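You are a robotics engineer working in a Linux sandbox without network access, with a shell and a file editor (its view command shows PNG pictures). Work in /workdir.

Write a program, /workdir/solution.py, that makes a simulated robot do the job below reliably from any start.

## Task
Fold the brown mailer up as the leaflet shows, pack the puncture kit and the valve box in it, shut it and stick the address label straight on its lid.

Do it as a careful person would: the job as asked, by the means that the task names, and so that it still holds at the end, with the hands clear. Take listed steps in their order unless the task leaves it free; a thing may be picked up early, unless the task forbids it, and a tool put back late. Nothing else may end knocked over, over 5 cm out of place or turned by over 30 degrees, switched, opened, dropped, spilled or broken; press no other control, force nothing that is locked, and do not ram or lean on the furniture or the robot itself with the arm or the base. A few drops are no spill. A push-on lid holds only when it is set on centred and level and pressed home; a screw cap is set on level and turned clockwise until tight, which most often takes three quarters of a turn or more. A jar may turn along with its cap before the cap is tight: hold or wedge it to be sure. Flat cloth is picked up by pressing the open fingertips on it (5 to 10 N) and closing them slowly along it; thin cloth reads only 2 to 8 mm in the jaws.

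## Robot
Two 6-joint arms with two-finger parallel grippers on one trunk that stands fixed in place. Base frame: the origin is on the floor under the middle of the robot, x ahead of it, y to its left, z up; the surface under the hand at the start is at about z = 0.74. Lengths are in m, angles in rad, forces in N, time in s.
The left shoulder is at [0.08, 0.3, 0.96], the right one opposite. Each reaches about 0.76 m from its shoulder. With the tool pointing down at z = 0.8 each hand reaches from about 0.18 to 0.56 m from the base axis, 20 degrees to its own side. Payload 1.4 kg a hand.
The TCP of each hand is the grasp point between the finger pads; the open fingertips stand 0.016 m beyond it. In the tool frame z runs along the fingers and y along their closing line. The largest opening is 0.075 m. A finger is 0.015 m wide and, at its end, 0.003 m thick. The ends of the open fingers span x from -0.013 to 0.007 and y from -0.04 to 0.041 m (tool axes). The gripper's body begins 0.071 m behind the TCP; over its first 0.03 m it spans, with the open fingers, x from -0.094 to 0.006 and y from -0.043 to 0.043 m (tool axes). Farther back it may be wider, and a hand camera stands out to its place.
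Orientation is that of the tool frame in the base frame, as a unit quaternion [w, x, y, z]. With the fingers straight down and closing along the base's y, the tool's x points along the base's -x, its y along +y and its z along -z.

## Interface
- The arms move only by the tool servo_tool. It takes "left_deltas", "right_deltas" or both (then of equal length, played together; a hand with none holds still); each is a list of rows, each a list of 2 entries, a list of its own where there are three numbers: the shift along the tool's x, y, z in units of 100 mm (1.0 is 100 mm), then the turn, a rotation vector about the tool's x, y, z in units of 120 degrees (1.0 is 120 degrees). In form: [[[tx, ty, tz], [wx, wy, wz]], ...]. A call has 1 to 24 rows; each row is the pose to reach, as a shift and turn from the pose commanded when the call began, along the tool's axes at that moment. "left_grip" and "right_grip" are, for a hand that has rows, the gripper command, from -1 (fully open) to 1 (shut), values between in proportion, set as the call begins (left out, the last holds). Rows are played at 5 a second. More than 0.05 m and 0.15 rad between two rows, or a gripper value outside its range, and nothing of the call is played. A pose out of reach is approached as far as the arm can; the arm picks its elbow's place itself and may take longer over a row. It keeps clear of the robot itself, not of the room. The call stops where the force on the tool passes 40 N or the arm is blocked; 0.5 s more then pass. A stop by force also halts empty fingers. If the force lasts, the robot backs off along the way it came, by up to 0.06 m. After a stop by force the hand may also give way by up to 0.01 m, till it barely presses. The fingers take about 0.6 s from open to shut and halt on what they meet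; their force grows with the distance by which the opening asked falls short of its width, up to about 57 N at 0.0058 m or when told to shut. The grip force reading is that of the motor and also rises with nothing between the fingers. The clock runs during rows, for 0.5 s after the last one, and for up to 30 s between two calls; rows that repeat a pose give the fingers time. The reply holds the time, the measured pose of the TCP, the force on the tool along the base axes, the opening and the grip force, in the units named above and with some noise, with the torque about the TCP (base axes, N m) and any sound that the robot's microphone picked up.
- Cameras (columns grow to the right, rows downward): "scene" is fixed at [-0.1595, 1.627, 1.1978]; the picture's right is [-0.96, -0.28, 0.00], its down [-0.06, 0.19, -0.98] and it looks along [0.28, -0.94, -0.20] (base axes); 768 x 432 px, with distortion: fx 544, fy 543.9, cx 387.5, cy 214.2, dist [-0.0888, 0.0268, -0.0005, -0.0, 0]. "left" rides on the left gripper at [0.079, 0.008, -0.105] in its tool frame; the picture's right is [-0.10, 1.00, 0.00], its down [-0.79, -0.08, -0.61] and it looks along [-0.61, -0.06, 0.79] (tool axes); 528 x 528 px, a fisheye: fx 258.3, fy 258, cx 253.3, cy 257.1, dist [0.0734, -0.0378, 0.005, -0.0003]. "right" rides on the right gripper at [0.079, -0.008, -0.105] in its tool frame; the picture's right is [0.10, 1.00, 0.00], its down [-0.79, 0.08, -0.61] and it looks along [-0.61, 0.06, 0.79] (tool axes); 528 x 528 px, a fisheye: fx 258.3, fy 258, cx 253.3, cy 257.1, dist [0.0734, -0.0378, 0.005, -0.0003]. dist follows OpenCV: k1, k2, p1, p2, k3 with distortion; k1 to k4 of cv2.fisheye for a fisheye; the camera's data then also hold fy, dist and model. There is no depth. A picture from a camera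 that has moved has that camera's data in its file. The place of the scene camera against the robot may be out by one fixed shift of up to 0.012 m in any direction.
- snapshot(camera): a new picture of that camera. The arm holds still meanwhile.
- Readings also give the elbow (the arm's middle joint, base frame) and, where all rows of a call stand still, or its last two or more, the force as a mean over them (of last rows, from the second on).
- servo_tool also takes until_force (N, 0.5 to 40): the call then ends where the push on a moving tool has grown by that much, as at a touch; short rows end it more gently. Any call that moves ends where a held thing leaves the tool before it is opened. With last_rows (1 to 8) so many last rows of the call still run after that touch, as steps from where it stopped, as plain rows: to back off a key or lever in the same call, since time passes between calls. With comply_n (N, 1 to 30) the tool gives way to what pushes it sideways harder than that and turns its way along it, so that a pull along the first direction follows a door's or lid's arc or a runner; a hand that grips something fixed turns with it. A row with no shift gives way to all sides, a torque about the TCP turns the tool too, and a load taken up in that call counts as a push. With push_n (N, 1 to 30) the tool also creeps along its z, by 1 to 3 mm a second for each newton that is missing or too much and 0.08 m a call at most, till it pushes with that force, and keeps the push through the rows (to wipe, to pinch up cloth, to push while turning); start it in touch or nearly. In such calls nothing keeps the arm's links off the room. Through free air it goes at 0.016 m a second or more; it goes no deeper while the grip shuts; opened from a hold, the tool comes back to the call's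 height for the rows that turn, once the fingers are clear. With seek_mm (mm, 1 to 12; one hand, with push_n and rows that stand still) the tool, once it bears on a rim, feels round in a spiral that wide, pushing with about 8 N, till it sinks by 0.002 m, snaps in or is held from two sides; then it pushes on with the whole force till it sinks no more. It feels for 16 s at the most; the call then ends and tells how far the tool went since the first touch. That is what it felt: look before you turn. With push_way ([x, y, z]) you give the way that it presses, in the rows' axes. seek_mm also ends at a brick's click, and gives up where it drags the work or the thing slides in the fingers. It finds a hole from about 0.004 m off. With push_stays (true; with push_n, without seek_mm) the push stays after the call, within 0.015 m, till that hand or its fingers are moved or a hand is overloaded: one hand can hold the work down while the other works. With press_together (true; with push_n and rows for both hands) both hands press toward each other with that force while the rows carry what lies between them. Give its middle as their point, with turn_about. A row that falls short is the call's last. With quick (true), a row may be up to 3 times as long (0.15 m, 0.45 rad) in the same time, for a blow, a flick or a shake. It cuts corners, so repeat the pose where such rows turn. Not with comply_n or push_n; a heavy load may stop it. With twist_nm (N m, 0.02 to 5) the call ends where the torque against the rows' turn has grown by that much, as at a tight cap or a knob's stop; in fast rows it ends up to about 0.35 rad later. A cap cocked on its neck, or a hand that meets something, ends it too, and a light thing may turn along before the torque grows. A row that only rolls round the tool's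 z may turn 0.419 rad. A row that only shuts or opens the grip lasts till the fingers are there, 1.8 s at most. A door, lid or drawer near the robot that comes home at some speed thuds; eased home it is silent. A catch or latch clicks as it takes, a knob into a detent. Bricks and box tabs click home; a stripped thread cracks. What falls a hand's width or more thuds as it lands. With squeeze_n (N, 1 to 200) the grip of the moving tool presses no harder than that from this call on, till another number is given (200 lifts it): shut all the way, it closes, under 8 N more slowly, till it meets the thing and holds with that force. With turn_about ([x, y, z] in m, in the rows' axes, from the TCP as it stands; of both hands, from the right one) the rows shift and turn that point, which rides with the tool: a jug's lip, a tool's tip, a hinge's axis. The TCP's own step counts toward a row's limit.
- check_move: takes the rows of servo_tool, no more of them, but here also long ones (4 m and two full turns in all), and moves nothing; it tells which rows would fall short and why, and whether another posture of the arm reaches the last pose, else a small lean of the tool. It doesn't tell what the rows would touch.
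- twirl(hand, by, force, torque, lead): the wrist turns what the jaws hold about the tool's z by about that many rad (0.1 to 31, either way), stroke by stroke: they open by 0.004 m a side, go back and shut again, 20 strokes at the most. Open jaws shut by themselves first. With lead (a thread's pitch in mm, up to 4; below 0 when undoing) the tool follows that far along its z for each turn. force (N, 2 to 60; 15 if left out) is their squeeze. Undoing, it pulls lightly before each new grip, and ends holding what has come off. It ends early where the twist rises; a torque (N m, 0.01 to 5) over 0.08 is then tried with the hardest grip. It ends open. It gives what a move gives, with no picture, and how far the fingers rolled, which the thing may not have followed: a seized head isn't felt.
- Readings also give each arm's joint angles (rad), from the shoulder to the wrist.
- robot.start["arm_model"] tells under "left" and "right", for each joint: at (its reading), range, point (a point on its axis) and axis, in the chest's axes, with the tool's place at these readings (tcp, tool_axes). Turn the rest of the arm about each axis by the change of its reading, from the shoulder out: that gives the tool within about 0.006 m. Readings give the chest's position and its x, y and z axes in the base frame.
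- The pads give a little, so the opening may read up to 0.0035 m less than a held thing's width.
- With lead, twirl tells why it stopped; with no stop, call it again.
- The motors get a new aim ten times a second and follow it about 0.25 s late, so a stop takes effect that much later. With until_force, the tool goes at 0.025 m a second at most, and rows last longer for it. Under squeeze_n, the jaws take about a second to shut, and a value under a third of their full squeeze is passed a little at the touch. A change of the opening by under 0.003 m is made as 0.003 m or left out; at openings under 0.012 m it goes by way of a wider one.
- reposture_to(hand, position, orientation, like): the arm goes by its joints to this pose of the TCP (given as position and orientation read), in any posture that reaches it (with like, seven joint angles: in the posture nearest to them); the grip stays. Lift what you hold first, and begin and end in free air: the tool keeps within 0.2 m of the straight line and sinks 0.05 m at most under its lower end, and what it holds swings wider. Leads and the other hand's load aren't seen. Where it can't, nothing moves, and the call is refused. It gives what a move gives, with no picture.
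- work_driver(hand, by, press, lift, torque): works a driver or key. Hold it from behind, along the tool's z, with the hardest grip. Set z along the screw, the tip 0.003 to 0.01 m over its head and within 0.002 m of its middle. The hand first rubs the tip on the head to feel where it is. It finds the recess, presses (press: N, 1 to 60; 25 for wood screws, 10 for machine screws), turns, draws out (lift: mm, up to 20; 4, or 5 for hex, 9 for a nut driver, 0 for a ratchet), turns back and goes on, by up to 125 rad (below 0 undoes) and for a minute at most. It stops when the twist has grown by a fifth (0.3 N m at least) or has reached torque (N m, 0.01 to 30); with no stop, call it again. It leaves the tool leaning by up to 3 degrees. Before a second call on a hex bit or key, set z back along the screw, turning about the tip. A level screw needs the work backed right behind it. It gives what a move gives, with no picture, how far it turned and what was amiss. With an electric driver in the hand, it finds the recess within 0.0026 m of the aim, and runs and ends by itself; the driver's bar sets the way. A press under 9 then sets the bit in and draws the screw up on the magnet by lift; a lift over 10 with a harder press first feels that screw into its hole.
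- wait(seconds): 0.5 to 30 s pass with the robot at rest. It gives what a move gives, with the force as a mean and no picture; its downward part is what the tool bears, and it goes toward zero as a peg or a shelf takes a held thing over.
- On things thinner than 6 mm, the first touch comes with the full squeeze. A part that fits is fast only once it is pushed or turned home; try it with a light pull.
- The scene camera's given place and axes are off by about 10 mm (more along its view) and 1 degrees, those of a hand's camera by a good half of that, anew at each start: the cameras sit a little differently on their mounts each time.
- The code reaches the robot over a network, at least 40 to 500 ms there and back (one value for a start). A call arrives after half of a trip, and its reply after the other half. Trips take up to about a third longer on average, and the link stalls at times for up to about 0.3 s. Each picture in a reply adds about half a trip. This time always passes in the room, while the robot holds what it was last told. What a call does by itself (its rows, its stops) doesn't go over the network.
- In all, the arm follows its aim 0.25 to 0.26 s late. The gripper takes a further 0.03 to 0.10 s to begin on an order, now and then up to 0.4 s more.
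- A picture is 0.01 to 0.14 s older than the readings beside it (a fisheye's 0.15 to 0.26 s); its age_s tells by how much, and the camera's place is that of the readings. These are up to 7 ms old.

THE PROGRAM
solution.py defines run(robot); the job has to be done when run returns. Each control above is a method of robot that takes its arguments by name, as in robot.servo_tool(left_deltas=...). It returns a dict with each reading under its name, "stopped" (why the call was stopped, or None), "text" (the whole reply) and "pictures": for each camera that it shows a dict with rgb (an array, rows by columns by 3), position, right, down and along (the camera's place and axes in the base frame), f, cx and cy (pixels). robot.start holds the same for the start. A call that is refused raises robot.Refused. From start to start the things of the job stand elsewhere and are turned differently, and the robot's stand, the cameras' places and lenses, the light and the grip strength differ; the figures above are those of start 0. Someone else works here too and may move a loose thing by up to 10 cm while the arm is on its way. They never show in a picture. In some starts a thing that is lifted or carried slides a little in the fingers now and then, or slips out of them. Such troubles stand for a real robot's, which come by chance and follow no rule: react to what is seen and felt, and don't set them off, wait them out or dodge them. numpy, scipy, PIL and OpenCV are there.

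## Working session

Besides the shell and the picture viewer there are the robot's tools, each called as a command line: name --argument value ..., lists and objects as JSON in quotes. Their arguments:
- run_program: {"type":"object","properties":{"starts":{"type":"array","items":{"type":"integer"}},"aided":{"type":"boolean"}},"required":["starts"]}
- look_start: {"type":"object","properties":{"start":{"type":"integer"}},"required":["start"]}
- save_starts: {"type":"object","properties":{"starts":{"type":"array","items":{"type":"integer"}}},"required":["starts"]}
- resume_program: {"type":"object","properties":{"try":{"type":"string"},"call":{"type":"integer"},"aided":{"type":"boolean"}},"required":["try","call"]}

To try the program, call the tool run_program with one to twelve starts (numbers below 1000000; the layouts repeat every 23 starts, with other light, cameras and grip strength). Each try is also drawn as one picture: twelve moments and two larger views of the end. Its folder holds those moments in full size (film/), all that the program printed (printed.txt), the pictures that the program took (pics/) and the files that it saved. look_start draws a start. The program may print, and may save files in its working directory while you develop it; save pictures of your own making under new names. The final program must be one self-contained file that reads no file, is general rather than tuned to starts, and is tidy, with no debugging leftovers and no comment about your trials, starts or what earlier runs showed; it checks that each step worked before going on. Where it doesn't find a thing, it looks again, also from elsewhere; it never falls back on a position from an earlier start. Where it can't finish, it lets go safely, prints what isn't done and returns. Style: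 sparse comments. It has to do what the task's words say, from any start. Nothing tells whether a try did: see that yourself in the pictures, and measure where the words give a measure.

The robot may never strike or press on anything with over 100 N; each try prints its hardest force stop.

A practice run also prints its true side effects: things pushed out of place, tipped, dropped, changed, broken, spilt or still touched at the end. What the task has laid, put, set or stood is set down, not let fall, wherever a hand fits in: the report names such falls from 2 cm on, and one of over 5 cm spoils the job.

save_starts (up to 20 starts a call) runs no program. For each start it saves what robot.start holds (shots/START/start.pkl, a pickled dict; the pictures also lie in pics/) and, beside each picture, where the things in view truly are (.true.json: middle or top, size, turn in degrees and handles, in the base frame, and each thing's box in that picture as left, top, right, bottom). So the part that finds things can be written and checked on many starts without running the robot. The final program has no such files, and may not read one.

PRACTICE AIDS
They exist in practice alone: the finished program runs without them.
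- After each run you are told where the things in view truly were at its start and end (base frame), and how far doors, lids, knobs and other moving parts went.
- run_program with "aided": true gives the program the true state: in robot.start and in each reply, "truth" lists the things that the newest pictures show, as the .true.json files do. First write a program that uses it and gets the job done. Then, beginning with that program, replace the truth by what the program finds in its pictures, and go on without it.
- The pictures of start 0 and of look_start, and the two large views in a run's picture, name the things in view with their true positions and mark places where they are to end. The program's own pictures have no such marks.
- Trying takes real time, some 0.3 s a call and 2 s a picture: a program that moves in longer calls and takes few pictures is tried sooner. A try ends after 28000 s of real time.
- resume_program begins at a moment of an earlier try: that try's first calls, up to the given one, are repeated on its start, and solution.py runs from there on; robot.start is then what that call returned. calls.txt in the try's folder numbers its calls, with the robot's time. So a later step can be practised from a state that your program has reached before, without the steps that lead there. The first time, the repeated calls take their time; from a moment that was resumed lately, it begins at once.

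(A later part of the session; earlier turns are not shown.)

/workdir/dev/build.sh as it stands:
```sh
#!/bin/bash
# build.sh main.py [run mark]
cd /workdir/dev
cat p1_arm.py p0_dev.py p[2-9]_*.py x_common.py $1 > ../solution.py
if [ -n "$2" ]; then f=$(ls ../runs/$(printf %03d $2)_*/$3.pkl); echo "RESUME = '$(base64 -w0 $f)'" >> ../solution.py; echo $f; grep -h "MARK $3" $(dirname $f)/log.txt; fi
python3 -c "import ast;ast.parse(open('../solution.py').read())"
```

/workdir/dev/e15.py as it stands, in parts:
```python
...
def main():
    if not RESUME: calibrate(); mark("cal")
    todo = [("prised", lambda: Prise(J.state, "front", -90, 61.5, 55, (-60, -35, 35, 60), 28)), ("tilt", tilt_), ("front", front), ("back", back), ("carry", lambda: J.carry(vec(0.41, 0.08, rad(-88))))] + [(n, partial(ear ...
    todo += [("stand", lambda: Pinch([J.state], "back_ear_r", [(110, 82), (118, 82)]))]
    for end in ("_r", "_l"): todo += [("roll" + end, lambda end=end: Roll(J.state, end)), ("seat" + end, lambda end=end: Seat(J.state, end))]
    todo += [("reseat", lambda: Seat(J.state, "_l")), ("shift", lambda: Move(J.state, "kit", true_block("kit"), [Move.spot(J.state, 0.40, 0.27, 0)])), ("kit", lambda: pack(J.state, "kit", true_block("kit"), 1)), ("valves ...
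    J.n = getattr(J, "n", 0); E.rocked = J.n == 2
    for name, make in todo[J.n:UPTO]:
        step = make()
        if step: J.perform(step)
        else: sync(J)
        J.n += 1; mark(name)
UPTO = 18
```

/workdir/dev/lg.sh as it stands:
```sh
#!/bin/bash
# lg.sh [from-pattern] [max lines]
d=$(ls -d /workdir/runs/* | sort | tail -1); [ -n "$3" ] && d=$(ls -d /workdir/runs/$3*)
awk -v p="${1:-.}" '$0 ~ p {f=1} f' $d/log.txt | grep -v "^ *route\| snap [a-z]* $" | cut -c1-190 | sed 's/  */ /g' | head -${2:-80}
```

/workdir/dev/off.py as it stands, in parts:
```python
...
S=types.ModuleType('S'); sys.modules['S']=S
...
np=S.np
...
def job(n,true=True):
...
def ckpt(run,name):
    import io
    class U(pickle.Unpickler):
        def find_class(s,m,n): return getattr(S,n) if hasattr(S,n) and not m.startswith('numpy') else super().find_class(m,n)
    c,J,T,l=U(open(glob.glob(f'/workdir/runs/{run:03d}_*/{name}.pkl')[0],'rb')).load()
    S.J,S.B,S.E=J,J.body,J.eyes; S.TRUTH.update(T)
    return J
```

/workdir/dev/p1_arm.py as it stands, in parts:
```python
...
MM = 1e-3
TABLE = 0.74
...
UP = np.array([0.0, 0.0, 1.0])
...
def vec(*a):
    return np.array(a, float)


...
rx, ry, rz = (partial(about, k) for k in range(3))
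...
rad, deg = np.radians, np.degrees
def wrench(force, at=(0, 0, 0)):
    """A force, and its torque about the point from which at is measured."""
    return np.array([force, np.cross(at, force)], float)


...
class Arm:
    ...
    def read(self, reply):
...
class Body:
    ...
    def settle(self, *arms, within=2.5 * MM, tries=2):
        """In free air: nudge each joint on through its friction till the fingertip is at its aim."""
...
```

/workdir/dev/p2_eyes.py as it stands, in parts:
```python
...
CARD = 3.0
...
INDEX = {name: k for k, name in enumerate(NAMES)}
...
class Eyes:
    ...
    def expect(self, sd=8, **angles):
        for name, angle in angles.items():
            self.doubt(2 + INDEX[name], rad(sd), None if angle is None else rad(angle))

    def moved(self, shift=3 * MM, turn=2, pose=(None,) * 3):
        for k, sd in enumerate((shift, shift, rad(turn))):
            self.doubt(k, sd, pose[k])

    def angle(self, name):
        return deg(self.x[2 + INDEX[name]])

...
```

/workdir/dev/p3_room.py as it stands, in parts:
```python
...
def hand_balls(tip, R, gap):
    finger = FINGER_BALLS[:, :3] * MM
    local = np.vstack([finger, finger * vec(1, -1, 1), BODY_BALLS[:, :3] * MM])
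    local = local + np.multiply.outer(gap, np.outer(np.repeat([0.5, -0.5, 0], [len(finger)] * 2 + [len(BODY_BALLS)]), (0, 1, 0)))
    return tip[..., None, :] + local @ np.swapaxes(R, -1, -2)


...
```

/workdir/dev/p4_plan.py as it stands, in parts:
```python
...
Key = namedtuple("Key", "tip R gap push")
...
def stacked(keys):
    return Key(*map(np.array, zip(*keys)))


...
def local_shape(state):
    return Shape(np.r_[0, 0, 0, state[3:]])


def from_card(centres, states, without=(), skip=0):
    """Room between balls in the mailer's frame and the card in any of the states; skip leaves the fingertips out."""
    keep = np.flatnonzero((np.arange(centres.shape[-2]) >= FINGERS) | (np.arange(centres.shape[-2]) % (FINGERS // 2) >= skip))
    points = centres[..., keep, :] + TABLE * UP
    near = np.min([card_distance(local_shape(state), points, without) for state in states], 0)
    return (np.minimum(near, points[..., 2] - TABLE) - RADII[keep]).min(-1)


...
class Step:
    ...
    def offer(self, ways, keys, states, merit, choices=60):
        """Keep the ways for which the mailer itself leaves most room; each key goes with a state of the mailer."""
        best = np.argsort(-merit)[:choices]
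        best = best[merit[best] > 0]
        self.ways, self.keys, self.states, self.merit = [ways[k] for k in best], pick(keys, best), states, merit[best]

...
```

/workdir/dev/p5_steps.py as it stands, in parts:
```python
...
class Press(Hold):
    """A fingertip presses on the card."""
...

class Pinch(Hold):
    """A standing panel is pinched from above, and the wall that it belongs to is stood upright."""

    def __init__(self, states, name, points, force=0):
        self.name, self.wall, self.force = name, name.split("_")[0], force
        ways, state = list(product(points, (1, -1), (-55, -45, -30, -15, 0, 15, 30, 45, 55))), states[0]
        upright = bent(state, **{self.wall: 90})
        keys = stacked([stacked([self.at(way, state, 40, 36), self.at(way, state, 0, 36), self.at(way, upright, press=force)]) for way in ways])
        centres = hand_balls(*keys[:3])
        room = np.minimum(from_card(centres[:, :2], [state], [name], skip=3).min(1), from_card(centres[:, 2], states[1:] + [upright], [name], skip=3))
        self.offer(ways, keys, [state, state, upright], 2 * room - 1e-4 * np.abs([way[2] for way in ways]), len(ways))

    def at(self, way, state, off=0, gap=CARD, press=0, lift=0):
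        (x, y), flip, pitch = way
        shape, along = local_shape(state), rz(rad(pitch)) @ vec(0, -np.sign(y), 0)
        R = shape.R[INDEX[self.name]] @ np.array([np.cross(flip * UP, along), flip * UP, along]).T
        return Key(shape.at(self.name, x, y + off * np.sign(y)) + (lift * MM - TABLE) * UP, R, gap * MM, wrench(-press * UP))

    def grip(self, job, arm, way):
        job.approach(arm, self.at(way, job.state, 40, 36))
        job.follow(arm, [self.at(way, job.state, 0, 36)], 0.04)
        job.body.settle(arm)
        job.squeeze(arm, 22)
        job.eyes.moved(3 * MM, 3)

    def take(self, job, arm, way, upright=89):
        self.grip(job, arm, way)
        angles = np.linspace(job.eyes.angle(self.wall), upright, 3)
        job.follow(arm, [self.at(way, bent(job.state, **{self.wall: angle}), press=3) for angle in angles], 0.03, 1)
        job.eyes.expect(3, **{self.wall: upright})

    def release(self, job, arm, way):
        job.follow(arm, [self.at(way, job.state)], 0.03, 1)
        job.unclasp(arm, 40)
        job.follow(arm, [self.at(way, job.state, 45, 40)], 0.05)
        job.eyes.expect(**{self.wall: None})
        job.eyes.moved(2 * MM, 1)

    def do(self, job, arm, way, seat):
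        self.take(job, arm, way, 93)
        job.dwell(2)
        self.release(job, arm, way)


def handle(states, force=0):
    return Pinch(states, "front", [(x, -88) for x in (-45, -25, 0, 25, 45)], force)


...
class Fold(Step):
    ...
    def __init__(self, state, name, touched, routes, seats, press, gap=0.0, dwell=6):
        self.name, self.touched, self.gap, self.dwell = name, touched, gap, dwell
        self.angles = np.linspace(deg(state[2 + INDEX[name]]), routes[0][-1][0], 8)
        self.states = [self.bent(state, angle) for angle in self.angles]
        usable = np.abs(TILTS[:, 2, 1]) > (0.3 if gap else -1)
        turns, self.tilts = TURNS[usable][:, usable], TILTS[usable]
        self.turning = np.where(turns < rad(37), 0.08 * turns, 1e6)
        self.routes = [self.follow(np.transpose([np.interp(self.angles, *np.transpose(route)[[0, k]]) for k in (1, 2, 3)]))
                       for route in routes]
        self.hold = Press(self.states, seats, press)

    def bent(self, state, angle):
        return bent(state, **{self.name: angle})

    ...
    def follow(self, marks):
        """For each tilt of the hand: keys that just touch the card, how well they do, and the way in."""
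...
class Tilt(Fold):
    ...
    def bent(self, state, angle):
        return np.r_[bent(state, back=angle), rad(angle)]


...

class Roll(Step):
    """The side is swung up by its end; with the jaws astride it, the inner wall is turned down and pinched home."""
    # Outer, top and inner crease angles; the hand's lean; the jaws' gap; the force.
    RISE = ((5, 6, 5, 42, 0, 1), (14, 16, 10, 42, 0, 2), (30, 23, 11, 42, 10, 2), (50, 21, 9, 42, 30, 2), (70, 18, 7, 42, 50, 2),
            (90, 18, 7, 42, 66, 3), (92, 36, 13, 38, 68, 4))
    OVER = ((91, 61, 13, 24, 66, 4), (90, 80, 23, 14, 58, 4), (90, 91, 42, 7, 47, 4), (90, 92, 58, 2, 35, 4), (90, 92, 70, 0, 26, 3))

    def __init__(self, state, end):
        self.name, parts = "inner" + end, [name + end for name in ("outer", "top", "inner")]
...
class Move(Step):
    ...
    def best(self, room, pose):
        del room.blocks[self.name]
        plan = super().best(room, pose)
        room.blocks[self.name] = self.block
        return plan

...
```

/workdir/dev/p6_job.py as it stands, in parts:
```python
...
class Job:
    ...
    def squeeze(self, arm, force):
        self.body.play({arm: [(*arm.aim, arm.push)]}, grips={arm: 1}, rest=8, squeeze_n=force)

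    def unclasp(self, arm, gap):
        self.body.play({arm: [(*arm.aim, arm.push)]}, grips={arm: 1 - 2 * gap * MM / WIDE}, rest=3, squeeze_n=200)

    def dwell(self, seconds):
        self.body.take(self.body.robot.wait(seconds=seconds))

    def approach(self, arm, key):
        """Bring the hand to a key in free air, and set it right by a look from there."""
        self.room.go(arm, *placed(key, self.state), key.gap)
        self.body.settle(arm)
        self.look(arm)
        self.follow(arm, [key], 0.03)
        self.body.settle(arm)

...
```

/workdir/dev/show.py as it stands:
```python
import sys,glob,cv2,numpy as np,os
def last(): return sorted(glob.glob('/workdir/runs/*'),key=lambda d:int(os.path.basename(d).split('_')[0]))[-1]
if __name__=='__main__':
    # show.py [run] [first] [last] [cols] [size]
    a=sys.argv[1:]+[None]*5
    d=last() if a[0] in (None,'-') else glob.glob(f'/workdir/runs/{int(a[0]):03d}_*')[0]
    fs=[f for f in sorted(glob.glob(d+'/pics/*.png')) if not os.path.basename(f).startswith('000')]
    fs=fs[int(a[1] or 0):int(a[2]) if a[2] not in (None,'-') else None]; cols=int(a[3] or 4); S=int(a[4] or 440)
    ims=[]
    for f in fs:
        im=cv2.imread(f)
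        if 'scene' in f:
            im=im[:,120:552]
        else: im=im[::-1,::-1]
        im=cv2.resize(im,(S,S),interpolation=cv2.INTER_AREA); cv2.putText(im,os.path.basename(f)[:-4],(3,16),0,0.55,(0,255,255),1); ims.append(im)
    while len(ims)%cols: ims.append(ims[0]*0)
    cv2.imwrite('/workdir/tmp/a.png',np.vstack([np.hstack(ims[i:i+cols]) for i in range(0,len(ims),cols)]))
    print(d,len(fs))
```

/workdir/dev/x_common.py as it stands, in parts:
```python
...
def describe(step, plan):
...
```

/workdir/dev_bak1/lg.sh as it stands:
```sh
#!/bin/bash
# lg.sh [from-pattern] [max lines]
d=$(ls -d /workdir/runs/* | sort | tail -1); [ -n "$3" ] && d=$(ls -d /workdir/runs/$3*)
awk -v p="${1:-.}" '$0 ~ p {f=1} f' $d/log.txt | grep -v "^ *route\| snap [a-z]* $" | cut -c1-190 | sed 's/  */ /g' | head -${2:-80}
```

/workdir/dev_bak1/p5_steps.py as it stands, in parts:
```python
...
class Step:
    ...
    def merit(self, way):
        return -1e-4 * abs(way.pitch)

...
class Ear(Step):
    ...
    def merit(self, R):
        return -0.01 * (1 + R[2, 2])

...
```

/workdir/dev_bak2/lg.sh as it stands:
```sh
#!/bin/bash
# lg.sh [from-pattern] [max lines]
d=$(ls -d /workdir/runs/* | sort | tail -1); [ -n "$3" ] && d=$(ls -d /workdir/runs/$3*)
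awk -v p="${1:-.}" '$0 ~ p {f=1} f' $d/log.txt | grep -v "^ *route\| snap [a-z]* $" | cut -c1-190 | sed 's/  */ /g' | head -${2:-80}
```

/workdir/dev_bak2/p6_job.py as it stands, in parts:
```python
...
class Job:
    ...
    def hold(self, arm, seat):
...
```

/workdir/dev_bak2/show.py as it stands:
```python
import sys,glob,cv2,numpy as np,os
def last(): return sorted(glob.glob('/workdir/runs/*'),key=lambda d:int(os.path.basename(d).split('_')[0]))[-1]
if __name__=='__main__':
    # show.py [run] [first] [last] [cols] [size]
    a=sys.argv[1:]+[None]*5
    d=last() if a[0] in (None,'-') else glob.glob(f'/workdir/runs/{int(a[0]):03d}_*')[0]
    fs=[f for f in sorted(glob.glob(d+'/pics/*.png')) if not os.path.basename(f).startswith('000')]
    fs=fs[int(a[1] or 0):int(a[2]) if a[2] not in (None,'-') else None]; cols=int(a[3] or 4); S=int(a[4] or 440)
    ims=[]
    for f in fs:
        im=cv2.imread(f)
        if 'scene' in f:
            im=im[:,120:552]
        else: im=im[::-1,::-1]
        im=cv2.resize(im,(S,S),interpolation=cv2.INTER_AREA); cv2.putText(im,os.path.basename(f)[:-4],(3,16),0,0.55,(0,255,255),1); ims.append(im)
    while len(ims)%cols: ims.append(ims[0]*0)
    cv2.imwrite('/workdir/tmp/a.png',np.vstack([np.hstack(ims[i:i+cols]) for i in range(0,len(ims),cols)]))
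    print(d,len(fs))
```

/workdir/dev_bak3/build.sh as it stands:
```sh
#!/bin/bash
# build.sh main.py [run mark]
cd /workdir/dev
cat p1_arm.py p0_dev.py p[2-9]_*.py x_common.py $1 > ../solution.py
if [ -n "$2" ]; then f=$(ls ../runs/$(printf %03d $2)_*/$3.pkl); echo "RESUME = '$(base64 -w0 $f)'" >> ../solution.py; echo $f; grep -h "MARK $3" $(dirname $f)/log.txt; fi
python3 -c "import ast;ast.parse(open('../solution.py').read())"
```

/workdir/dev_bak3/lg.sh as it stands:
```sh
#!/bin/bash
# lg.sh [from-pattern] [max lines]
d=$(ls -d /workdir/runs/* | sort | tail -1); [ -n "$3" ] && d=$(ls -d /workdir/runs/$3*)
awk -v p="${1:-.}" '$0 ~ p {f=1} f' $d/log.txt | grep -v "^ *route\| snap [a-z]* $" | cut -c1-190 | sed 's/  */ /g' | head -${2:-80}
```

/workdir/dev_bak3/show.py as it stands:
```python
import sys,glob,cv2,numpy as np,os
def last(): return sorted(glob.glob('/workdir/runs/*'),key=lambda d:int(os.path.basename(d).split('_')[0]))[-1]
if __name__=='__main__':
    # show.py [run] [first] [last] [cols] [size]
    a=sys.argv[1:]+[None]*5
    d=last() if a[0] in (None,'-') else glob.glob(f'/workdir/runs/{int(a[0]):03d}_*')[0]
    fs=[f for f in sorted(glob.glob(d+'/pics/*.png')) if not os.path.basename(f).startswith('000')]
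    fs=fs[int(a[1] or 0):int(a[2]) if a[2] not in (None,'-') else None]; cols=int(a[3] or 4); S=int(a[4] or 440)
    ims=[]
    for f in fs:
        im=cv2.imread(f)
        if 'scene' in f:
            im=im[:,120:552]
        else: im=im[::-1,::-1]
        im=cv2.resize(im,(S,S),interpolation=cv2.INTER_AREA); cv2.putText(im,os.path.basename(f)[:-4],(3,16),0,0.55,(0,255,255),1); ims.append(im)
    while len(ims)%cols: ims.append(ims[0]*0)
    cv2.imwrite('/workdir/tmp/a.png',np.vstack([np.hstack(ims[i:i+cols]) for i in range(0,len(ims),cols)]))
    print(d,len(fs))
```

```bash
cd /workdir/dev; ./lg.sh . 100 | cut -c1-170; python3 show.py - 0 - 6 330
```

```text
PLAN top_l 26.1 left (0, 8, 20) seat 
350 l [-77.6 -7. 68.8] e [ 1.4 1. -1.2] F [-1. -1. 0.] g 0.0/45 
 fit 111 off [-9. 4.] 0.9 {}
352 l [-76.6 -6.6 69.6] e [ 2.4 1.4 -0.4] F [ 2. 1. -1.] g 0.0/45 
353 l [-80.2 -9.8 68.9] e [-1.2 -1.8 -1.1] F [ 1. -0. -1.] g 0.0/45 
354 l [-75.7 -5.4 60.1] e [3.3 2.6 2.1] F [ 2. -1. 24.] g 0.0/45 mailer=(401, 85, 742, -85, 0) top_l=83 inner_l=96
355 l [-80. -7.6 79.3] e [-1. 0.4 1.3] F [ 0. -0. -1.] g 0.0/44 mailer=(401, 85, 741, -85, 0) top_l=84 inner_l=95
 SYNC {'front': 89, 'back': 89, 'front_ear_r': 89, 'back_ear_r': 90, 'outer_r': 90, 'top_r': 93, 'inner_r': 86, 'front_ear_l': 88, 'back_ear_l': 90, 'outer_l': 90, 'top_l
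MARK reseat 356
PLAN kit 25.0 left (180, -15, 0) seat 
357 l [-268.2 -89.4 52.2] e [-0.4 0.6 -1.4] F [-0. -3. 1.] g 75.1/0 
 fit 151 off [-10.4 2. ] 0.4 {}
359 l [-267.8 -89.6 52.3] e [ 0.1 0.4 -1.3] F [ 1. -2. 0.] g 75.1/0 
361 l [-267.9 -90.4 2.6] e [-0. -0.4 -0.9] F [ 1. -0. 0.] g 75.1/0 
362 l [-268.7 -91.5 1.8] e [-0.8 -1.5 -1.7] F [ 0. -0. 2.] g 49.2/7 kit=(287, 342, 748, 169, 0)
364 l [-268.4 -88.4 92.9] e [-0.6 1.6 -0.6] F [ 1. -1. -2.] g 49.2/8 kit=(289, 342, 838, 169, 0)
365 l [-182.5 11.1 88. ] e [ 0.4 -0.3 -0.5] F [-1. -3. -1.] g 49.2/8 kit=(394, 264, 836, 179, 1)
 fit 112 off [-10.6 3.2] 0.6 {}
367 l [-182.2 14.6 68. ] e [ 0.3 -0.8 -0.5] F [-0. -0. 0.] g 49.2/8 kit=(397, 265, 816, 179, 1)
368 l [-181.7 30. 0.5] e [-0.7 1.6 -3. ] F [-1. -3. 0.] g 49.2/8 kit=(414, 266, 748, 180, 1)
370 l [-181.5 30.6 0.5] e [-0.5 2.2 -3. ] F [-0. -2. 1.] g 58.5/0 kit=(414, 266, 748, 180, 0)
371 l [-182.9 12. 82.3] e [-0.1 -0.4 -1.3] F [-0. -0. -0.] g 58.5/0 
 SYNC {'front': 90, 'back': 89, 'front_ear_r': 89, 'back_ear_r': 90, 'outer_r': 90, 'top_r': 92, 'inner_r': 87, 'front_ear_l': 88, 'back_ear_l': 90, 'outer_l': 88, 'top_l
MARK shift 373
PLAN kit 18.1 left (180, 20, -12) seat 
374 l [-179.4 15.4 55.1] e [ 0.8 -1.3 1. ] F [-0. -0. 1.] g 75.1/0 mailer=(401, 79, 741, -86, 0)
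 fit 76 off [-9.8 6.9] 1.2 {}
376 l [-180.3 16.1 54.9] e [-0.1 -0.6 0.8] F [-1. -1. -0.] g 75.1/0 mailer=(401, 78, 741, -87, 0)
378 l [-180.4 15.7 4.6] e [-0.2 -1.1 0.5] F [ 0. -1. 0.] g 75.1/0 mailer=(401, 77, 741, -87, 0)
379 l [-180.5 14.5 3.8] e [-0.3 -2.3 -0.2] F [-1. -1. 3.] g 49.6/8 kit=(415, 261, 748, -179, 0)
381 l [-180. 14.7 93.3] e [ 0.2 -2.1 -0.8] F [ 1. -0. -2.] g 49.2/8 kit=(414, 261, 837, -179, 0)
382 l [ 32.1 -26.5 95.2] e [-0.6 -1.5 -0.9] F [-3. -1. -0.] g 49.2/8 kit=(386, 51, 838, -174, 9)
 fit 155 off [-9.5 7.6] 1.6 {}
384 l [ 31.5 -22.7 74.8] e [-1.2 -1.7 -1.3] F [ 0. -0. 0.] g 49.2/8 kit=(391, 51, 818, -174, 9)
385 l [ 27.9 -14.2 11.1] e [-4.8 -6.2 0. ] F [ 0. -2. 6.] g 49.2/8 kit=(400, 56, 755, -175, 9)
387 l [ 29.6 -14. 11.1] e [-3.1 -6. 0. ] F [-1. -3. 4.] g 58.1/0 mailer=(401, 78, 741, -87, 0) kit=(400, 55, 751, -175, 0)
388 l [ 31. -24.1 91.4] e [-1.7 -0.1 0.3] F [-0. -0. -1.] g 58.5/0 
 SYNC {'front': 90, 'back': 89, 'front_ear_r': 89, 'back_ear_r': 90, 'outer_r': 89, 'top_r': 91, 'inner_r': 87, 'front_ear_l': 88, 'back_ear_l': 90, 'outer_l': 90, 'top_l
MARK kit 390
PLAN valves 21.6 left (0, 30, 0) seat 
391 l [-122.5 -17.1 132.4] e [179.3 -27.9 77.4] F [-2. -3. -1.] g 75.1/0 w[ -0.6 -11.8 -54.2] 
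392 l [-302.8 12.6 55.4] e [-1. 1.8 0.4] F [ 0. -2. 1.] g 75.1/0 
 fit 0 off [-9.1 2. ] 1.3 {}
394 l [-302.9 12.7 55.4] e [-1. 1.9 0.4] F [-0. -2. 1.] g 75.1/0 
396 l [-303.1 10.7 5. ] e [-1.2 -0.1 0. ] F [ 2. -0. 1.] g 75.1/0 
397 l [-303.7 10.2 4.3] e [-1.8 -0.6 -0.7] F [1. 0. 4.] g 44.0/12 box=(394, 380, 748, 96, 0)
399 l [-302.9 9.1 94. ] e [-1.1 -1.7 -1. ] F [-1. -0. -1.] g 44.0/12 box=(394, 380, 838, 97, 0)
400 l [-36.8 -14.5 96.6] e [-4.3 -1.5 -0.4] F [-1. -2. -0.] g 44.0/11 box=(385, 110, 840, 4, 10)
401 l [-31.6 -13.1 97.2] e [ 0.9 -0.1 0.2] F [-2. -1. -0.] g 44.0/12 box=(388, 107, 840, 4, 10)
 fit 176 off [-8.7 3.7] 1.2 {}
403 l [-30.3 -8. 75.9] e [ 2.2 1. -1.1] F [ 0. -1. 1.] g 44.0/12 box=(393, 108, 819, 4, 11)
404 l [-33.9 -10.7 74.1] e [-1.4 -1.7 -3. ] F [2. 0. 0.] g 44.0/12 box=(390, 111, 817, 4, 11)
405 l [-32. -9.1 77.7] e [ 0.5 -0.1 0.6] F [ 1. 1. -1.] g 44.0/12 box=(393, 110, 821, 4, 11)
406 l [-35.3 -0.2 11.8] e [-2.8 -4.2 -0.2] F [-1. -2. 4.] g 44.0/12 box=(401, 114, 755, 4, 11)
408 l [-38.7 -0.1 12.4] e [-6.2 -4.1 0.3] F [-2. -3. 6.] g 52.9/0 w[-0.8 1.3 0. ] mailer=(402, 77, 741, -87, 0) box=(401, 115, 751, 4, 0)
409 l [-32.1 -9.8 95.5] e [0.4 2.2 3.5] F [ 3. 2. -0.] g 53.3/0 box=(401, 116, 751, 3, 0)
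 SYNC {'front': 90, 'back': 89, 'front_ear_r': 89, 'back_ear_r': 90, 'outer_r': 89, 'top_r': 91, 'inner_r': 87, 'front_ear_l': 88, 'back_ear_l': 90, 'outer_l': 90, 'top_l
MARK valves 411
/workdir/runs/053_start13 24
```

View /workdir/tmp/a.png

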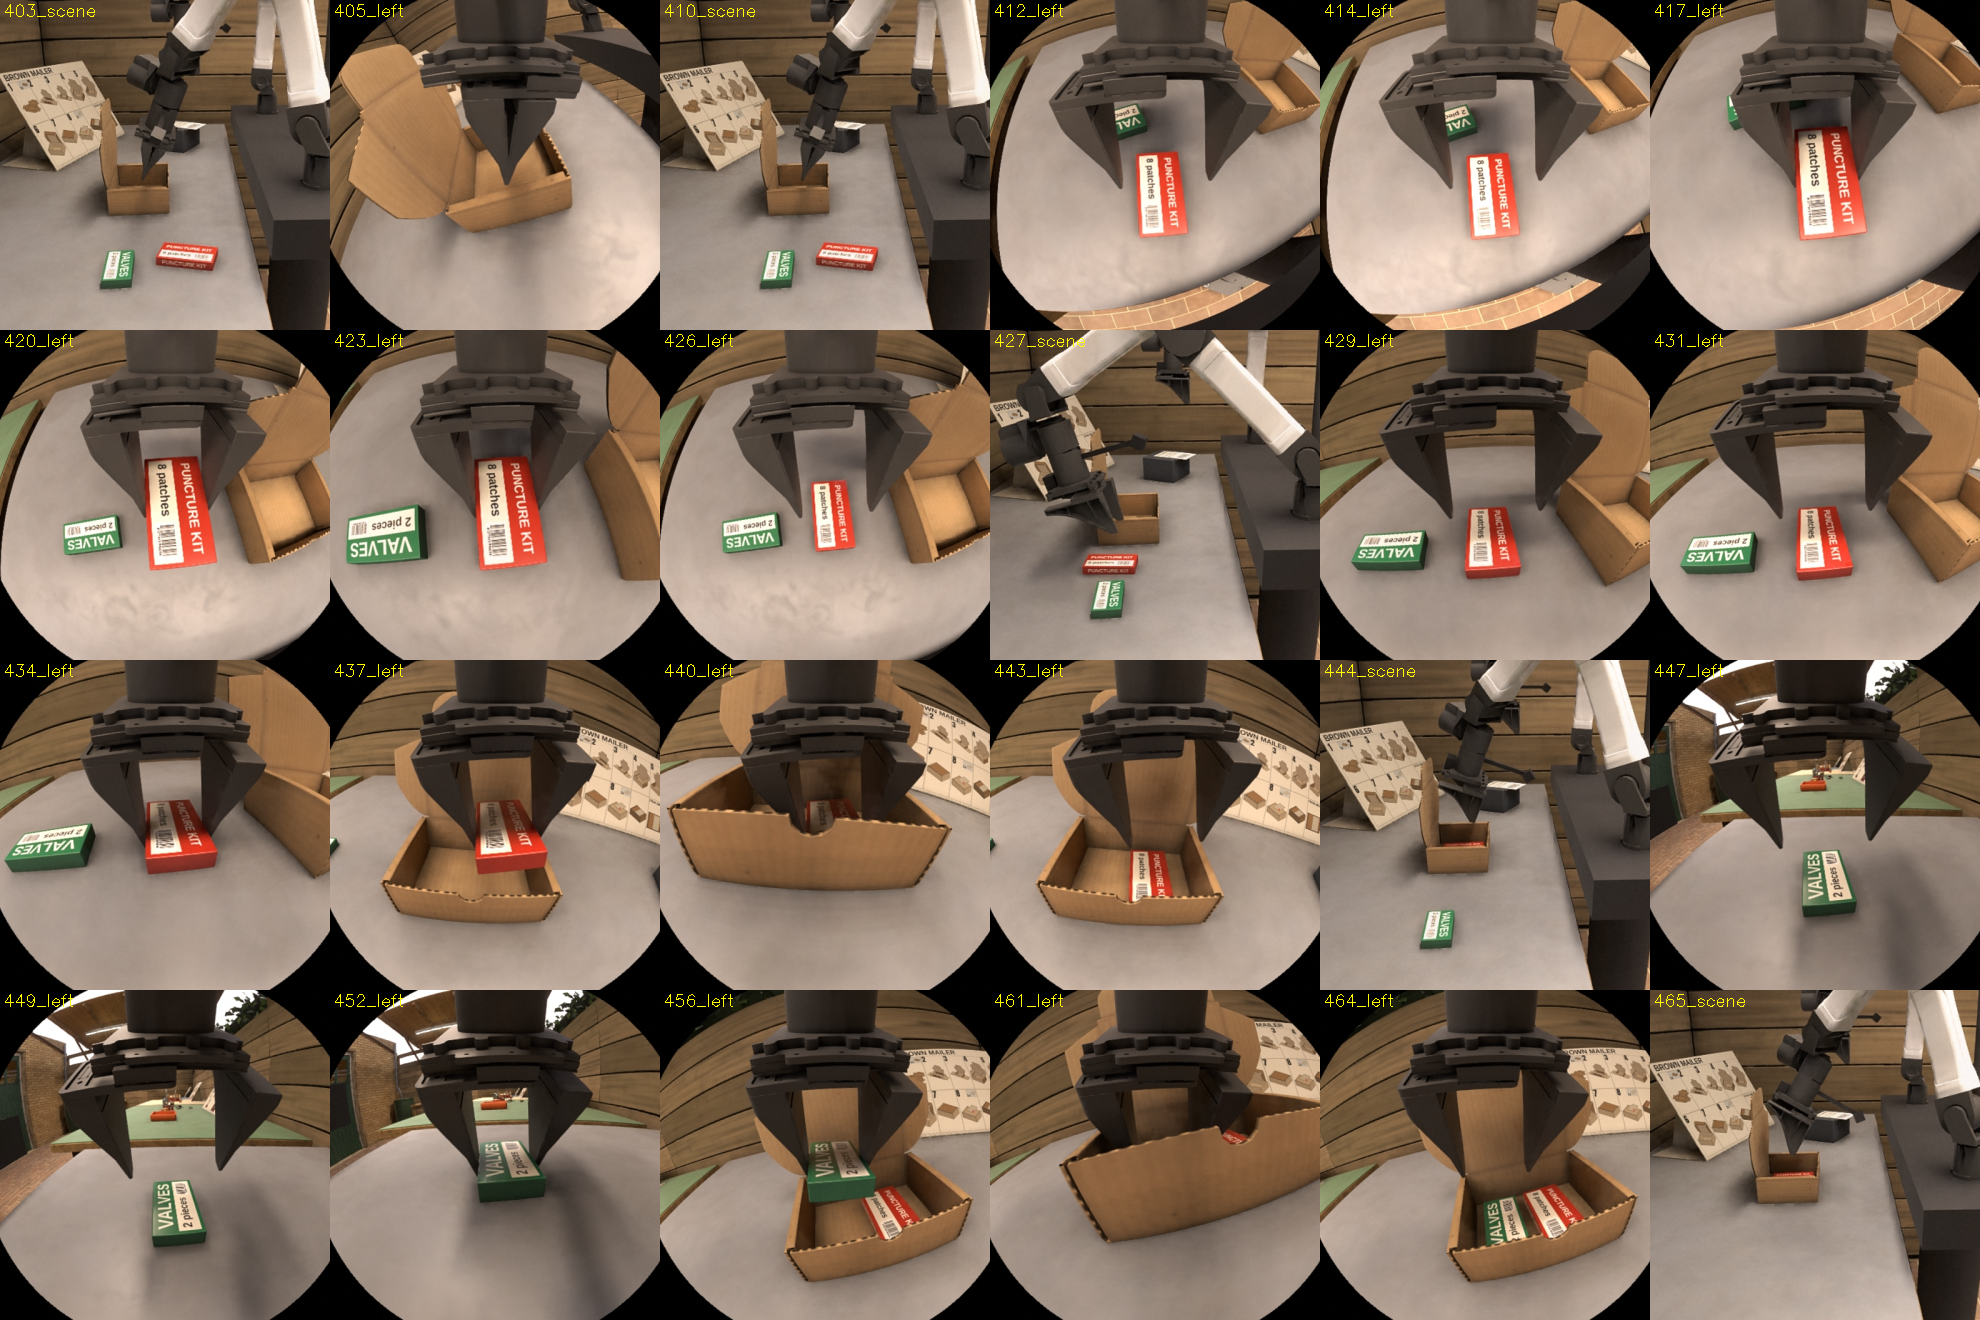

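```bash
cd /workdir/dev; python3 - <<'E'
s=open('p5_steps.py').read()
old=s[s.index("class Pinch(Hold):"):s.index("def handle(")]
new='''class Pinch(Hold):
    """A standing panel is pinched from above; if a wall is named, that is then stood upright."""

    def __init__(self, states, name, points, force=0, wall=None, squeeze=22):
        self.name, self.wall, self.force, self.squeeze = name, wall, force, squeeze
        ways, state = list(product(points, (1, -1), (-55, -45, -30, -15, 0, 15, 30, 45, 55))), states[0]
        upright = self.stood(state, 90)
        keys = stacked([stacked([self.at(way, state, 40, 36), self.at(way, state, 0, 36), self.at(way, upright, press=force)]) for way in ways])
        centres = hand_balls(*keys[:3])
        room = np.minimum(from_card(centres[:, :2], [state], [name], skip=3).min(1), from_card(centres[:, 2], states[1:] + [upright], [name], skip=3))
        self.offer(ways, keys, [state, state, upright], 2 * room - 1e-4 * np.abs([way[2] for way in ways]), len(ways))

    def stood(self, state, angle):
        return bent(state, **{self.wall: angle}) if self.wall else state

    def at(self, way, state, off=0, gap=CARD, press=0, lift=0):
        (x, y), flip, pitch = way
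        shape, along = local_shape(state), rz(rad(pitch)) @ vec(0, -np.sign(y), 0)
        R = shape.R[INDEX[self.name]] @ np.array([np.cross(flip * UP, along), flip * UP, along]).T
        return Key(shape.at(self.name, x, y + off * np.sign(y)) + (lift * MM - TABLE) * UP, R, gap * MM, wrench(-press * UP))

    def grip(self, job, arm, way):
        job.approach(arm, self.at(way, job.state, 40, 36))
        job.follow(arm, [self.at(way, job.state, 0, 36)], 0.04)
        job.body.settle(arm)
        job.squeeze(arm, self.squeeze)
        job.eyes.moved(3 * MM, 3)

    def take(self, job, arm, way, upright=89):
        self.grip(job, arm, way)
        if self.wall:
            angles = np.linspace(job.eyes.angle(self.wall), upright, 3)
            job.follow(arm, [self.at(way, self.stood(job.state, angle), press=3) for angle in angles], 0.03, 1)
            job.eyes.expect(3, **{self.wall: upright})
        else:
            job.follow(arm, [self.at(way, job.state, press=self.force)], 0.03, 1)

    def release(self, job, arm, way):
        job.follow(arm, [self.at(way, job.state)], 0.03, 1)
        job.unclasp(arm, 40)
        job.follow(arm, [self.at(way, job.state, 45, 40)], 0.05)
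        job.eyes.expect(**{self.wall or self.name: None})
        job.eyes.moved(2 * MM, 1)

    def do(self, job, arm, way, seat):
        self.take(job, arm, way, 93)
        job.dwell(2)
        self.release(job, arm, way)


'''
s=s.replace(old,new)
s=s.replace('''for x in (-45, -25, 0, 25, 45)], force)''','''for x in (-45, -25, 0, 25, 45)], force, "front")''')
s=s.replace('''        self.hold = Press(self.states, seats, press)
''','''        self.hold = self.holder(seats, press)

    def holder(self, seats, press):
        return Press(self.states, seats, press)
''')
s=s.replace('''class Roll(Step):''','''class Wing(Fold):
    """A lid wing is pushed round while the other hand pinches the tuck flap."""

    def __init__(self, state, name, angle=158):
        s = 1 if name.endswith("_r") else -1
        super().__init__(state, name, [name], [[(0, s * 106, y, 2.5), (angle, s * 108, y, 3)] for y in (190, 205)], [(s * 25, 250), (s * 45, 250)], 6, dwell=8)

    def holder(self, seats, press):
        return Pinch(self.states[:1], "tuck", seats, press, squeeze=30)


class Roll(Step):''')
open('p5_steps.py','w').write(s)
s=open('e15.py').read()
s=s.replace('''[(110, 82), (118, 82)]))''','''[(110, 82), (118, 82)], wall="back"))''')
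s=s.replace('''    J.n = getattr''','''    todo += [(n, lambda n=n: Wing(J.state, n)) for n in ("wing_r", "wing_l")]
    J.n = getattr''').replace("UPTO = 18","UPTO = 20")
open('e15.py','w').write(s)
E
./build.sh e15.py 53 valves
cat > /workdir/tmp/t1.py <<'E'
exec(open('/workdir/dev/off.py').read())
J=ckpt(53,'valves')
for n in ("wing_r","wing_l"):
    st=S.Wing(J.state,n); print(st.hold.merit.max()); p=st.best(J.room,J.state); print(p.score,p.arm.name,S.describe(st,p))
    print(p.way[0].tip*1e3)
E
python3 /workdir/tmp/t1.py
```

```text
../runs/053_start13/valves.pkl
MARK valves 411
0.07382004093944329
0.024902793947972908 right 180/40/-30 180/40/-30 180/40/-30 180/40/-30 180/40/-30 180/40/-30 180/40/-30 180/40/-30 seat ((25, 250), -1, 45)
[[106.   78.5 144.6]
 [107.8  61.7 145. ]
 [102.5  46.4 145.4]
 [ 91.   34.9 145.6]
 [ 77.2  29.6 145.8]
 [ 62.8  30.2 145.8]
 [ 49.4  36.8 145.6]
 [ 40.1  47.6 145.4]]
0.07382004093944329
0.014781599699854453 left 0/40/30 0/40/30 0/40/30 0/40/30 0/40/30 0/40/30 0/40/30 0/40/30 seat ((-25, 250), 1, -55)
[[-106.    78.5  144.6]
 [-107.8   61.7  145. ]
 [-102.5   46.4  145.4]
 [ -91.    34.9  145.6]
 [ -77.2   29.6  145.8]
 [ -62.8   30.2  145.8]
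 [ -49.4   36.8  145.6]
 [ -40.1   47.6  145.4]]
```

resume_program --try "runs/053_start13" --call 411 --aided true

```text
start 13: the program ran to its end; ended at 965 s after 61 calls; force stops 0; side effects: none; picture: runs/054_start13/film.png
truly, at the start (base frame, m): brown mailer middle [0.39, -0.017, 0.741], turned -42.0 degrees; puncture kit middle [0.247, 0.293, 0.748], turned 168.0 degrees; brown mailer inside top [0.393, -0.014, 0.743], turned -42.0 degrees; valve box middle [0.396, 0.38, 0.748], turned 95.0 degrees; address label middle [0.316, -0.325, 0.815], turned -114.0 degrees; brown mailer front wall middle [0.331, -0.083, 0.741], turned to 0.0 degrees (shut 90.0, open 0.0); brown mailer right front ear middle [0.412, -0.154, 0.741], turned to -0.0 degrees (shut 90.0, open 0.0); brown mailer left front ear middle [0.252, -0.012, 0.741], turned to -0.0 degrees (shut 90.0, open 0.0); brown mailer left back ear middle [0.368, 0.12, 0.741], turned to 0.0 degrees (shut 90.0, open 0.0); brown mailer left lid wing middle [0.44, 0.177, 0.741], turned to 0.0 degrees (shut 90.0, open 0.0); brown mailer left inner wall middle [0.261, 0.097, 0.741], turned to 0.0 degrees (shut 90.0, open 0.0); brown mailer right outer wall middle [0.473, -0.091, 0.741], turned to 0.0 degrees (shut 90.0, open 0.0); brown mailer left wall top middle [0.284, 0.077, 0.741], turned to 0.0 degrees (shut 90.0, open 0.0); brown mailer left outer wall middle [0.307, 0.057, 0.741], turned to 0.0 degrees (shut 90.0, open 0.0); brown mailer right wall top middle [0.496, -0.111, 0.741], turned to 0.0 degrees (shut 90.0, open 0.0); label feeder middle [0.34, -0.335, 0.777], turned -114.0 degrees
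truly, at the end (base frame, m): brown mailer middle [0.396, 0.074, 0.741], turned -85.0 degrees; puncture kit middle [0.396, 0.052, 0.751], turned -173.0 degrees; brown mailer inside top [0.4, 0.074, 0.743], turned -85.0 degrees; valve box middle [0.394, 0.113, 0.751], turned 5.0 degrees; address label middle [0.316, -0.325, 0.815], turned -114.0 degrees; brown mailer tuck flap middle [0.458, 0.079, 0.94], turned to 1.3 degrees (shut 90.0, open 0.0); brown mailer lid middle [0.458, 0.079, 0.856], turned to -0.2 degrees (shut 90.0, open 0.0); brown mailer left lid wing middle [0.432, 0.145, 0.858], turned to 102.9 degrees (shut 90.0, open 0.0); brown mailer right lid wing middle [0.444, 0.008, 0.858], turned to 97.0 degrees (shut 90.0, open 0.0); brown mailer left wall top middle [0.389, 0.154, 0.797], turned to 84.3 degrees (shut 90.0, open 0.0); brown mailer back wall middle [0.457, 0.079, 0.769], turned to 89.8 degrees (shut 90.0, open 0.0); brown mailer right wall top middle [0.403, -0.006, 0.796], turned to 92.8 degrees (shut 90.0, open 0.0); brown mailer left inner wall middle [0.389, 0.15, 0.77], turned to 94.9 degrees (shut 90.0, open 0.0); brown mailer left outer wall middle [0.388, 0.157, 0.769], turned to 89.5 degrees (shut 90.0, open 0.0); brown mailer right inner wall middle [0.403, -0.002, 0.769], turned to 86.5 degrees (shut 90.0, open 0.0); brown mailer left front ear middle [0.354, 0.15, 0.768], turned to 89.5 degrees (shut 90.0, open 0.0)
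truly, parts that move: brown mailer front wall turns from 90 (shut) to 0 (open) degrees: 0 at the start, 0 to 89.5 on the way, 89.5 at the end; brown mailer right front ear turns from 90 (shut) to 0 (open) degrees: -0 at the start, -0 to 89.5 on the way, 89.5 at the end; brown mailer left front ear turns from 90 (shut) to 0 (open) degrees: -0 at the start, -0 to 89.5 on the way, 89.5 at the end; brown mailer left back ear turns from 90 (shut) to 0 (open) degrees: 0 at the start, 0 to 0 on the way, 0 at the end; brown mailer left lid wing turns from 90 (shut) to 0 (open) degrees: 0 at the start, 0 to 172 on the way, 102.9 at the end; brown mailer left inner wall turns from 90 (shut) to 0 (open) degrees: 0 at the start, 0 to 98.5 on the way, 94.9 at the end; brown mailer right outer wall turns from 90 (shut) to 0 (open) degrees: 0 at the start, 0 to 89.5 on the way, 89.5 at the end; brown mailer left wall top turns from 90 (shut) to 0 (open) degrees: 0 at the start, 0 to 84.3 on the way, 84.3 at the end
mark wing_r 439
mark wing_l 472
```

```bash
cd /workdir/dev; ./lg.sh . 100 | cut -c1-170 | grep -v bear; ./lg.sh . 200 | grep bear | tr '\n' ' '
```

```text
PLAN wing_r 24.9 right 180/40/-30 180/40/-30 180/40/-30 180/40/-30 180/40/-30 180/40/-30 180/40/-30 180/40/-30 seat ((25, 250), -1, 45)
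412 l [-17.5 4.5 198.5] e [-42.5 -62.2 -31.5] F [-2. -3. -2.] g 36.3/0 w[-10.8 20. 31.3] 
413 l [ 28.1 64.6 233.4] e [ 3.1 -2.1 3.5] F [-1. -3. -1.] g 36.3/0 
414 l [ 25.8 66.4 229.2] e [ 0.8 -0.3 -0.7] F [-0. -2. -1.] g 36.3/0 
 fit 121 off [-10. 2.8] 1.4 {}
416 l [ 24.8 67.8 228.7] e [-0.2 1.1 -1.3] F [1. 3. 1.] g 36.3/0 
417 l [ 24.4 65. 188.4] e [-0.6 -0.2 -1.6] F [0. 1. 1.] g 36.3/0 
418 l [ 24.4 65.5 185.9] e [-0.6 0.4 -4.1] F [-0. -0. 0.] g 2.2/30 mailer=(399, 76, 742, -86, 0) kit=(399, 54, 751, -174, 0) box=(398, 115, 751, 4, 0) tuck=-2 back=90
419 l [ 26.4 66.1 188.2] e [ 1.4 0.9 -1.7] F [-2. -1. 7.] g 2.2/30 
420 r [114.1 84.6 150.8] e [ 0.4 -1.3 -1.5] F [ 0. -1. 0.] g 0.0/44 
 fit 213 off [-7.9 1.4] 0.9 {}
422 r [112.5 84.6 151.5] e [-1.2 -1.3 -0.9] F [-1. -1. -0.] g 0.0/45 
423 r [106.3 76.6 144.4] e [ 0.3 -1.9 -0.2] F [1. 2. 2.] g 0.0/44 
424 r [106.5 63.7 145.4] e [-1.4 2. 0.4] F [0. 5. 0.] g 0.0/45 mailer=(399, 76, 741, -86, 0) kit=(398, 54, 751, -174, 0) tuck=-7 wing_r=11 lid=2
425 r [105.6 53.2 147.6] e [3.1 6.8 2.2] F [1. 5. 0.] g 0.0/44 w[ 1.5 -0.8 -1.2] mailer=(398, 77, 741, -87, 0) kit=(397, 55, 751, -175, 0) box=(397, 116, 751, 3, 0) tuck=
426 r [101.8 44.5 148.1] e [10.7 9.6 2.4] F [5. 4. 1.] g 0.0/45 w[ 1.5 -1.6 -2.5] wing_r=33
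427 r [ 67.5 25. 148.6] e [-9.6 -4.6 2.9] F [ 4. -2. 1.] g 0.0/45 mailer=(397, 77, 742, -87, 0) kit=(397, 55, 751, -174, 0) tuck=-4 wing_r=114 lid=0
428 r [ 50.8 29.9 156.5] e [-12. -0.3 10.8] F [ 2. -4. 1.] g 0.0/44 w[1.6 1.6 1.8] mailer=(397, 76, 742, -86, 0) kit=(396, 54, 751, -174, 0) box=(396, 115, 751, 4, 0) tuc
429 r [ 44.2 37.5 150.5] e [-5.2 0.7 4.9] F [ 3. -3. -0.] g 0.0/45 w[1. 0.8 0.7] wing_r=147
430 r [ 39.2 45.7 146.7] e [-0.9 -1.8 1.4] F [ 3. -3. -1.] g 0.0/45 tuck=-1 wing_r=161
431 r [ 39. 46.6 146.5] e [-1.1 -1. 1.1] F [ 2. -4. -1.] g 0.0/45 wing_r=162
433 r [ 92.8 34.4 144.1] e [ 1.7 -0.5 -1.6] F [-0. 1. -0.] g 0.0/44 wing_r=97
434 r [117.3 19.9 173.4] e [0.5 0.3 1.2] F [-1. 1. 0.] g 0.0/45 
 SYNC {'front': 89, 'back': 89, 'front_ear_r': 89, 'back_ear_r': 89, 'outer_r': 89, 'top_r': 91, 'inner_r': 87, 'wing_r': 97, 'front_ear_l': 88, 'back_ear_l': 90, 'outer_
436 r [ 403.7 -155.7 231.6] e [-1.4 0.6 1.6] F [ 0. 0. -0.] g 0.0/45 
437 l [ 22.5 67.4 186.2] e [-2.5 2.2 -3.7] F [ 1. 3. -0.] g 2.2/29 kit=(396, 54, 751, -173, 0) lid=0
438 l [ 22.4 66.9 186.1] e [-2.6 1.7 -3.9] F [ 0. 1. -1.] g 40.3/0 mailer=(397, 76, 741, -86, 0)
439 l [ 22.6 68.5 232.4] e [-2.4 2.5 -2.5] F [-0. -2. -1.] g 40.3/0 
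MARK wing_r 439
PLAN wing_l 19.2 left 0/40/30 0/40/30 0/40/30 0/40/30 0/40/30 0/40/30 0/40/30 0/40/30 seat ((-25, 250), 1, -55)
440 l [-270.8 -93.7 229.8] e [ 1.1 -0.6 -0.2] F [-0. 2. 1.] g 40.3/0 
441 r [204. 42.2 239.9] e [229. -23.7 9.9] F [ 1. -5. -2.] g 35.9/0 w[-17.2 -18.9 -35.9] 
442 r [-22.5 63.8 226.1] e [ 2.5 -2.1 -3.9] F [ 2. -3. 0.] g 35.9/0 
443 r [-25.6 67.9 231.4] e [-0.6 2. 1.5] F [-0. -0. 1.] g 35.9/0 
444 r [-25.4 66.8 231.4] e [-0.4 0.9 1.4] F [-1. 1. 2.] g 35.9/0 
 fit 119 off [-8.9 1.9] 2.1 {'tuck': (2, -1)}
446 r [-25. 67.1 232.2] e [-0. 1.2 2.3] F [ 1. -1. 0.] g 35.9/0 
447 r [-24.9 66. 231.3] e [0.1 0.1 1.3] F [ 2. -5. -2.] g 35.9/0 
448 r [-25.5 62.7 186.7] e [-0.5 -1.7 -3.3] F [-1. 4. 0.] g 35.9/0 
449 r [-25.7 63.6 191.5] e [-0.7 -0.7 1.5] F [-1. 1. -0.] g 35.9/0 
450 r [-26. 64. 192.3] e [-1. -0.3 2.3] F [ 1. -1. -1.] g 2.2/29 mailer=(399, 75, 742, -85, 0) kit=(398, 54, 751, -173, 0) box=(397, 115, 751, 5, 0) tuck=2
451 r [-27.6 65. 195.8] e [-2.6 0.7 5.8] F [ 1. -1. 5.] g 2.2/30 mailer=(398, 75, 742, -85, 0) tuck=1
452 l [-115.7 84.3 150.6] e [-2. 0.1 -1.9] F [-0. -0. 1.] g 0.0/40 mailer=(398, 75, 741, -85, 0)
453 l [-114.2 84.3 151.8] e [-0.5 0.2 -0.6] F [0. 2. 0.] g 0.0/41 
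 fit 199 off [-7.6 4.8] 0.4 {'top_r': (90, 93)}
455 l [-114.8 85.2 151.7] e [-1.1 1.1 -0.7] F [-0. -3. 0.] g 0.0/40 
456 l [-109.4 74.8 143.3] e [-3.4 -2. -1.4] F [-2. 3. 0.] g 0.0/41 mailer=(398, 75, 742, -85, 0) wing_l=2
457 l [-109.7 63.7 145.3] e [-1.9 2.6 0.3] F [-2. 4. -0.] g 0.0/41 mailer=(398, 75, 742, -84, 0) kit=(398, 53, 751, -172, 0) box=(396, 114, 751, 6, 0) tuck=-2 wing_l=12 l
458 l [-107.6 53.1 147.1] e [-5.1 7.2 1.8] F [-3. 5. 0.] g 0.0/40 w[1.1 0.6 0.8] mailer=(397, 74, 741, -84, 0) kit=(397, 52, 751, -172, 0) box=(395, 113, 751, 6, 0) tuck=
459 l [-92.8 36.6 146.6] e [-1.8 2.2 1. ] F [-3. 2. 1.] g 0.0/41 mailer=(397, 74, 742, -84, 0) wing_l=61 front=90
460 l [-74.2 30.6 147.7] e [3. 1.5 2. ] F [-3. 0. 0.] g 0.0/41 tuck=-2 wing_l=102
461 l [-57.1 29.4 147.7] e [ 5.8 -0.3 2. ] F [-3. -4. 0.] g 0.0/41 w[-0.1 -0.9 -1.2] box=(394, 113, 751, 6, 0) tuck=0 wing_l=130 lid=1
462 l [-48.8 38.6 148.3] e [0.7 2.3 2.8] F [-3. -3. 1.] g 0.0/41 kit=(396, 52, 751, -172, 0) wing_l=149 lid=0
463 l [-42.1 51.3 147.1] e [-2. 4.2 1.8] F [-2. -4. -0.] g 0.0/40 mailer=(396, 74, 743, -85, 1) kit=(396, 53, 752, -173, 1) box=(395, 114, 752, 5, 1) tuck=2 wing_l=172
464 l [-41.8 51.6 147.3] e [-1.7 4.5 2. ] F [-3. -4. 0.] g 0.0/40 
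466 l [-90.3 35.9 145.1] e [ 0.8 1.5 -0.5] F [ 1. -3. 0.] g 0.0/41 mailer=(396, 74, 742, -85, 0) kit=(396, 53, 751, -173, 0) box=(395, 114, 751, 5, 0) tuck=3 wing_l=103 l
467 l [-116.2 20.5 174.4] e [0.6 1.4 2.3] F [ 1. 0. -1.] g 0.0/41 
 SYNC {'front': 89, 'back': 89, 'tuck': 2, 'front_ear_r': 89, 'back_ear_r': 89, 'outer_r': 89, 'top_r': 93, 'inner_r': 88, 'wing_r': 97, 'front_ear_l': 88, 'back_ear_l': 
469 l [-274.1 -85.7 228.3] e [ 1.4 1.5 -1.7] F [ 0. -0. -0.] g 0.0/41 
470 r [-25.2 64.4 192.2] e [-0.2 0.2 2.2] F [-2. 3. 1.] g 2.2/30 kit=(396, 52, 751, -173, 0) box=(394, 113, 751, 5, 0) tuck=2 lid=0
471 r [-24.5 63.2 190.8] e [ 0.5 -1. 0.8] F [-2. 3. 0.] g 40.3/0 mailer=(396, 74, 741, -85, 0) tuck=1
472 r [-25.8 63.9 233.8] e [-0.8 0.7 -1.1] F [ 1. -2. -1.] g 40.3/0 
MARK wing_l 472
 bear 2.6  bear 2.8  bear 4.1  bear 6.6  bear 4.8  bear 2.8  bear 2.1  bear 2.4  bear 2.6  bear 3.1  bear 4.8  bear 5.4  bear 4.7  bear 3.6  bear 3.3  bear 2.8 
```

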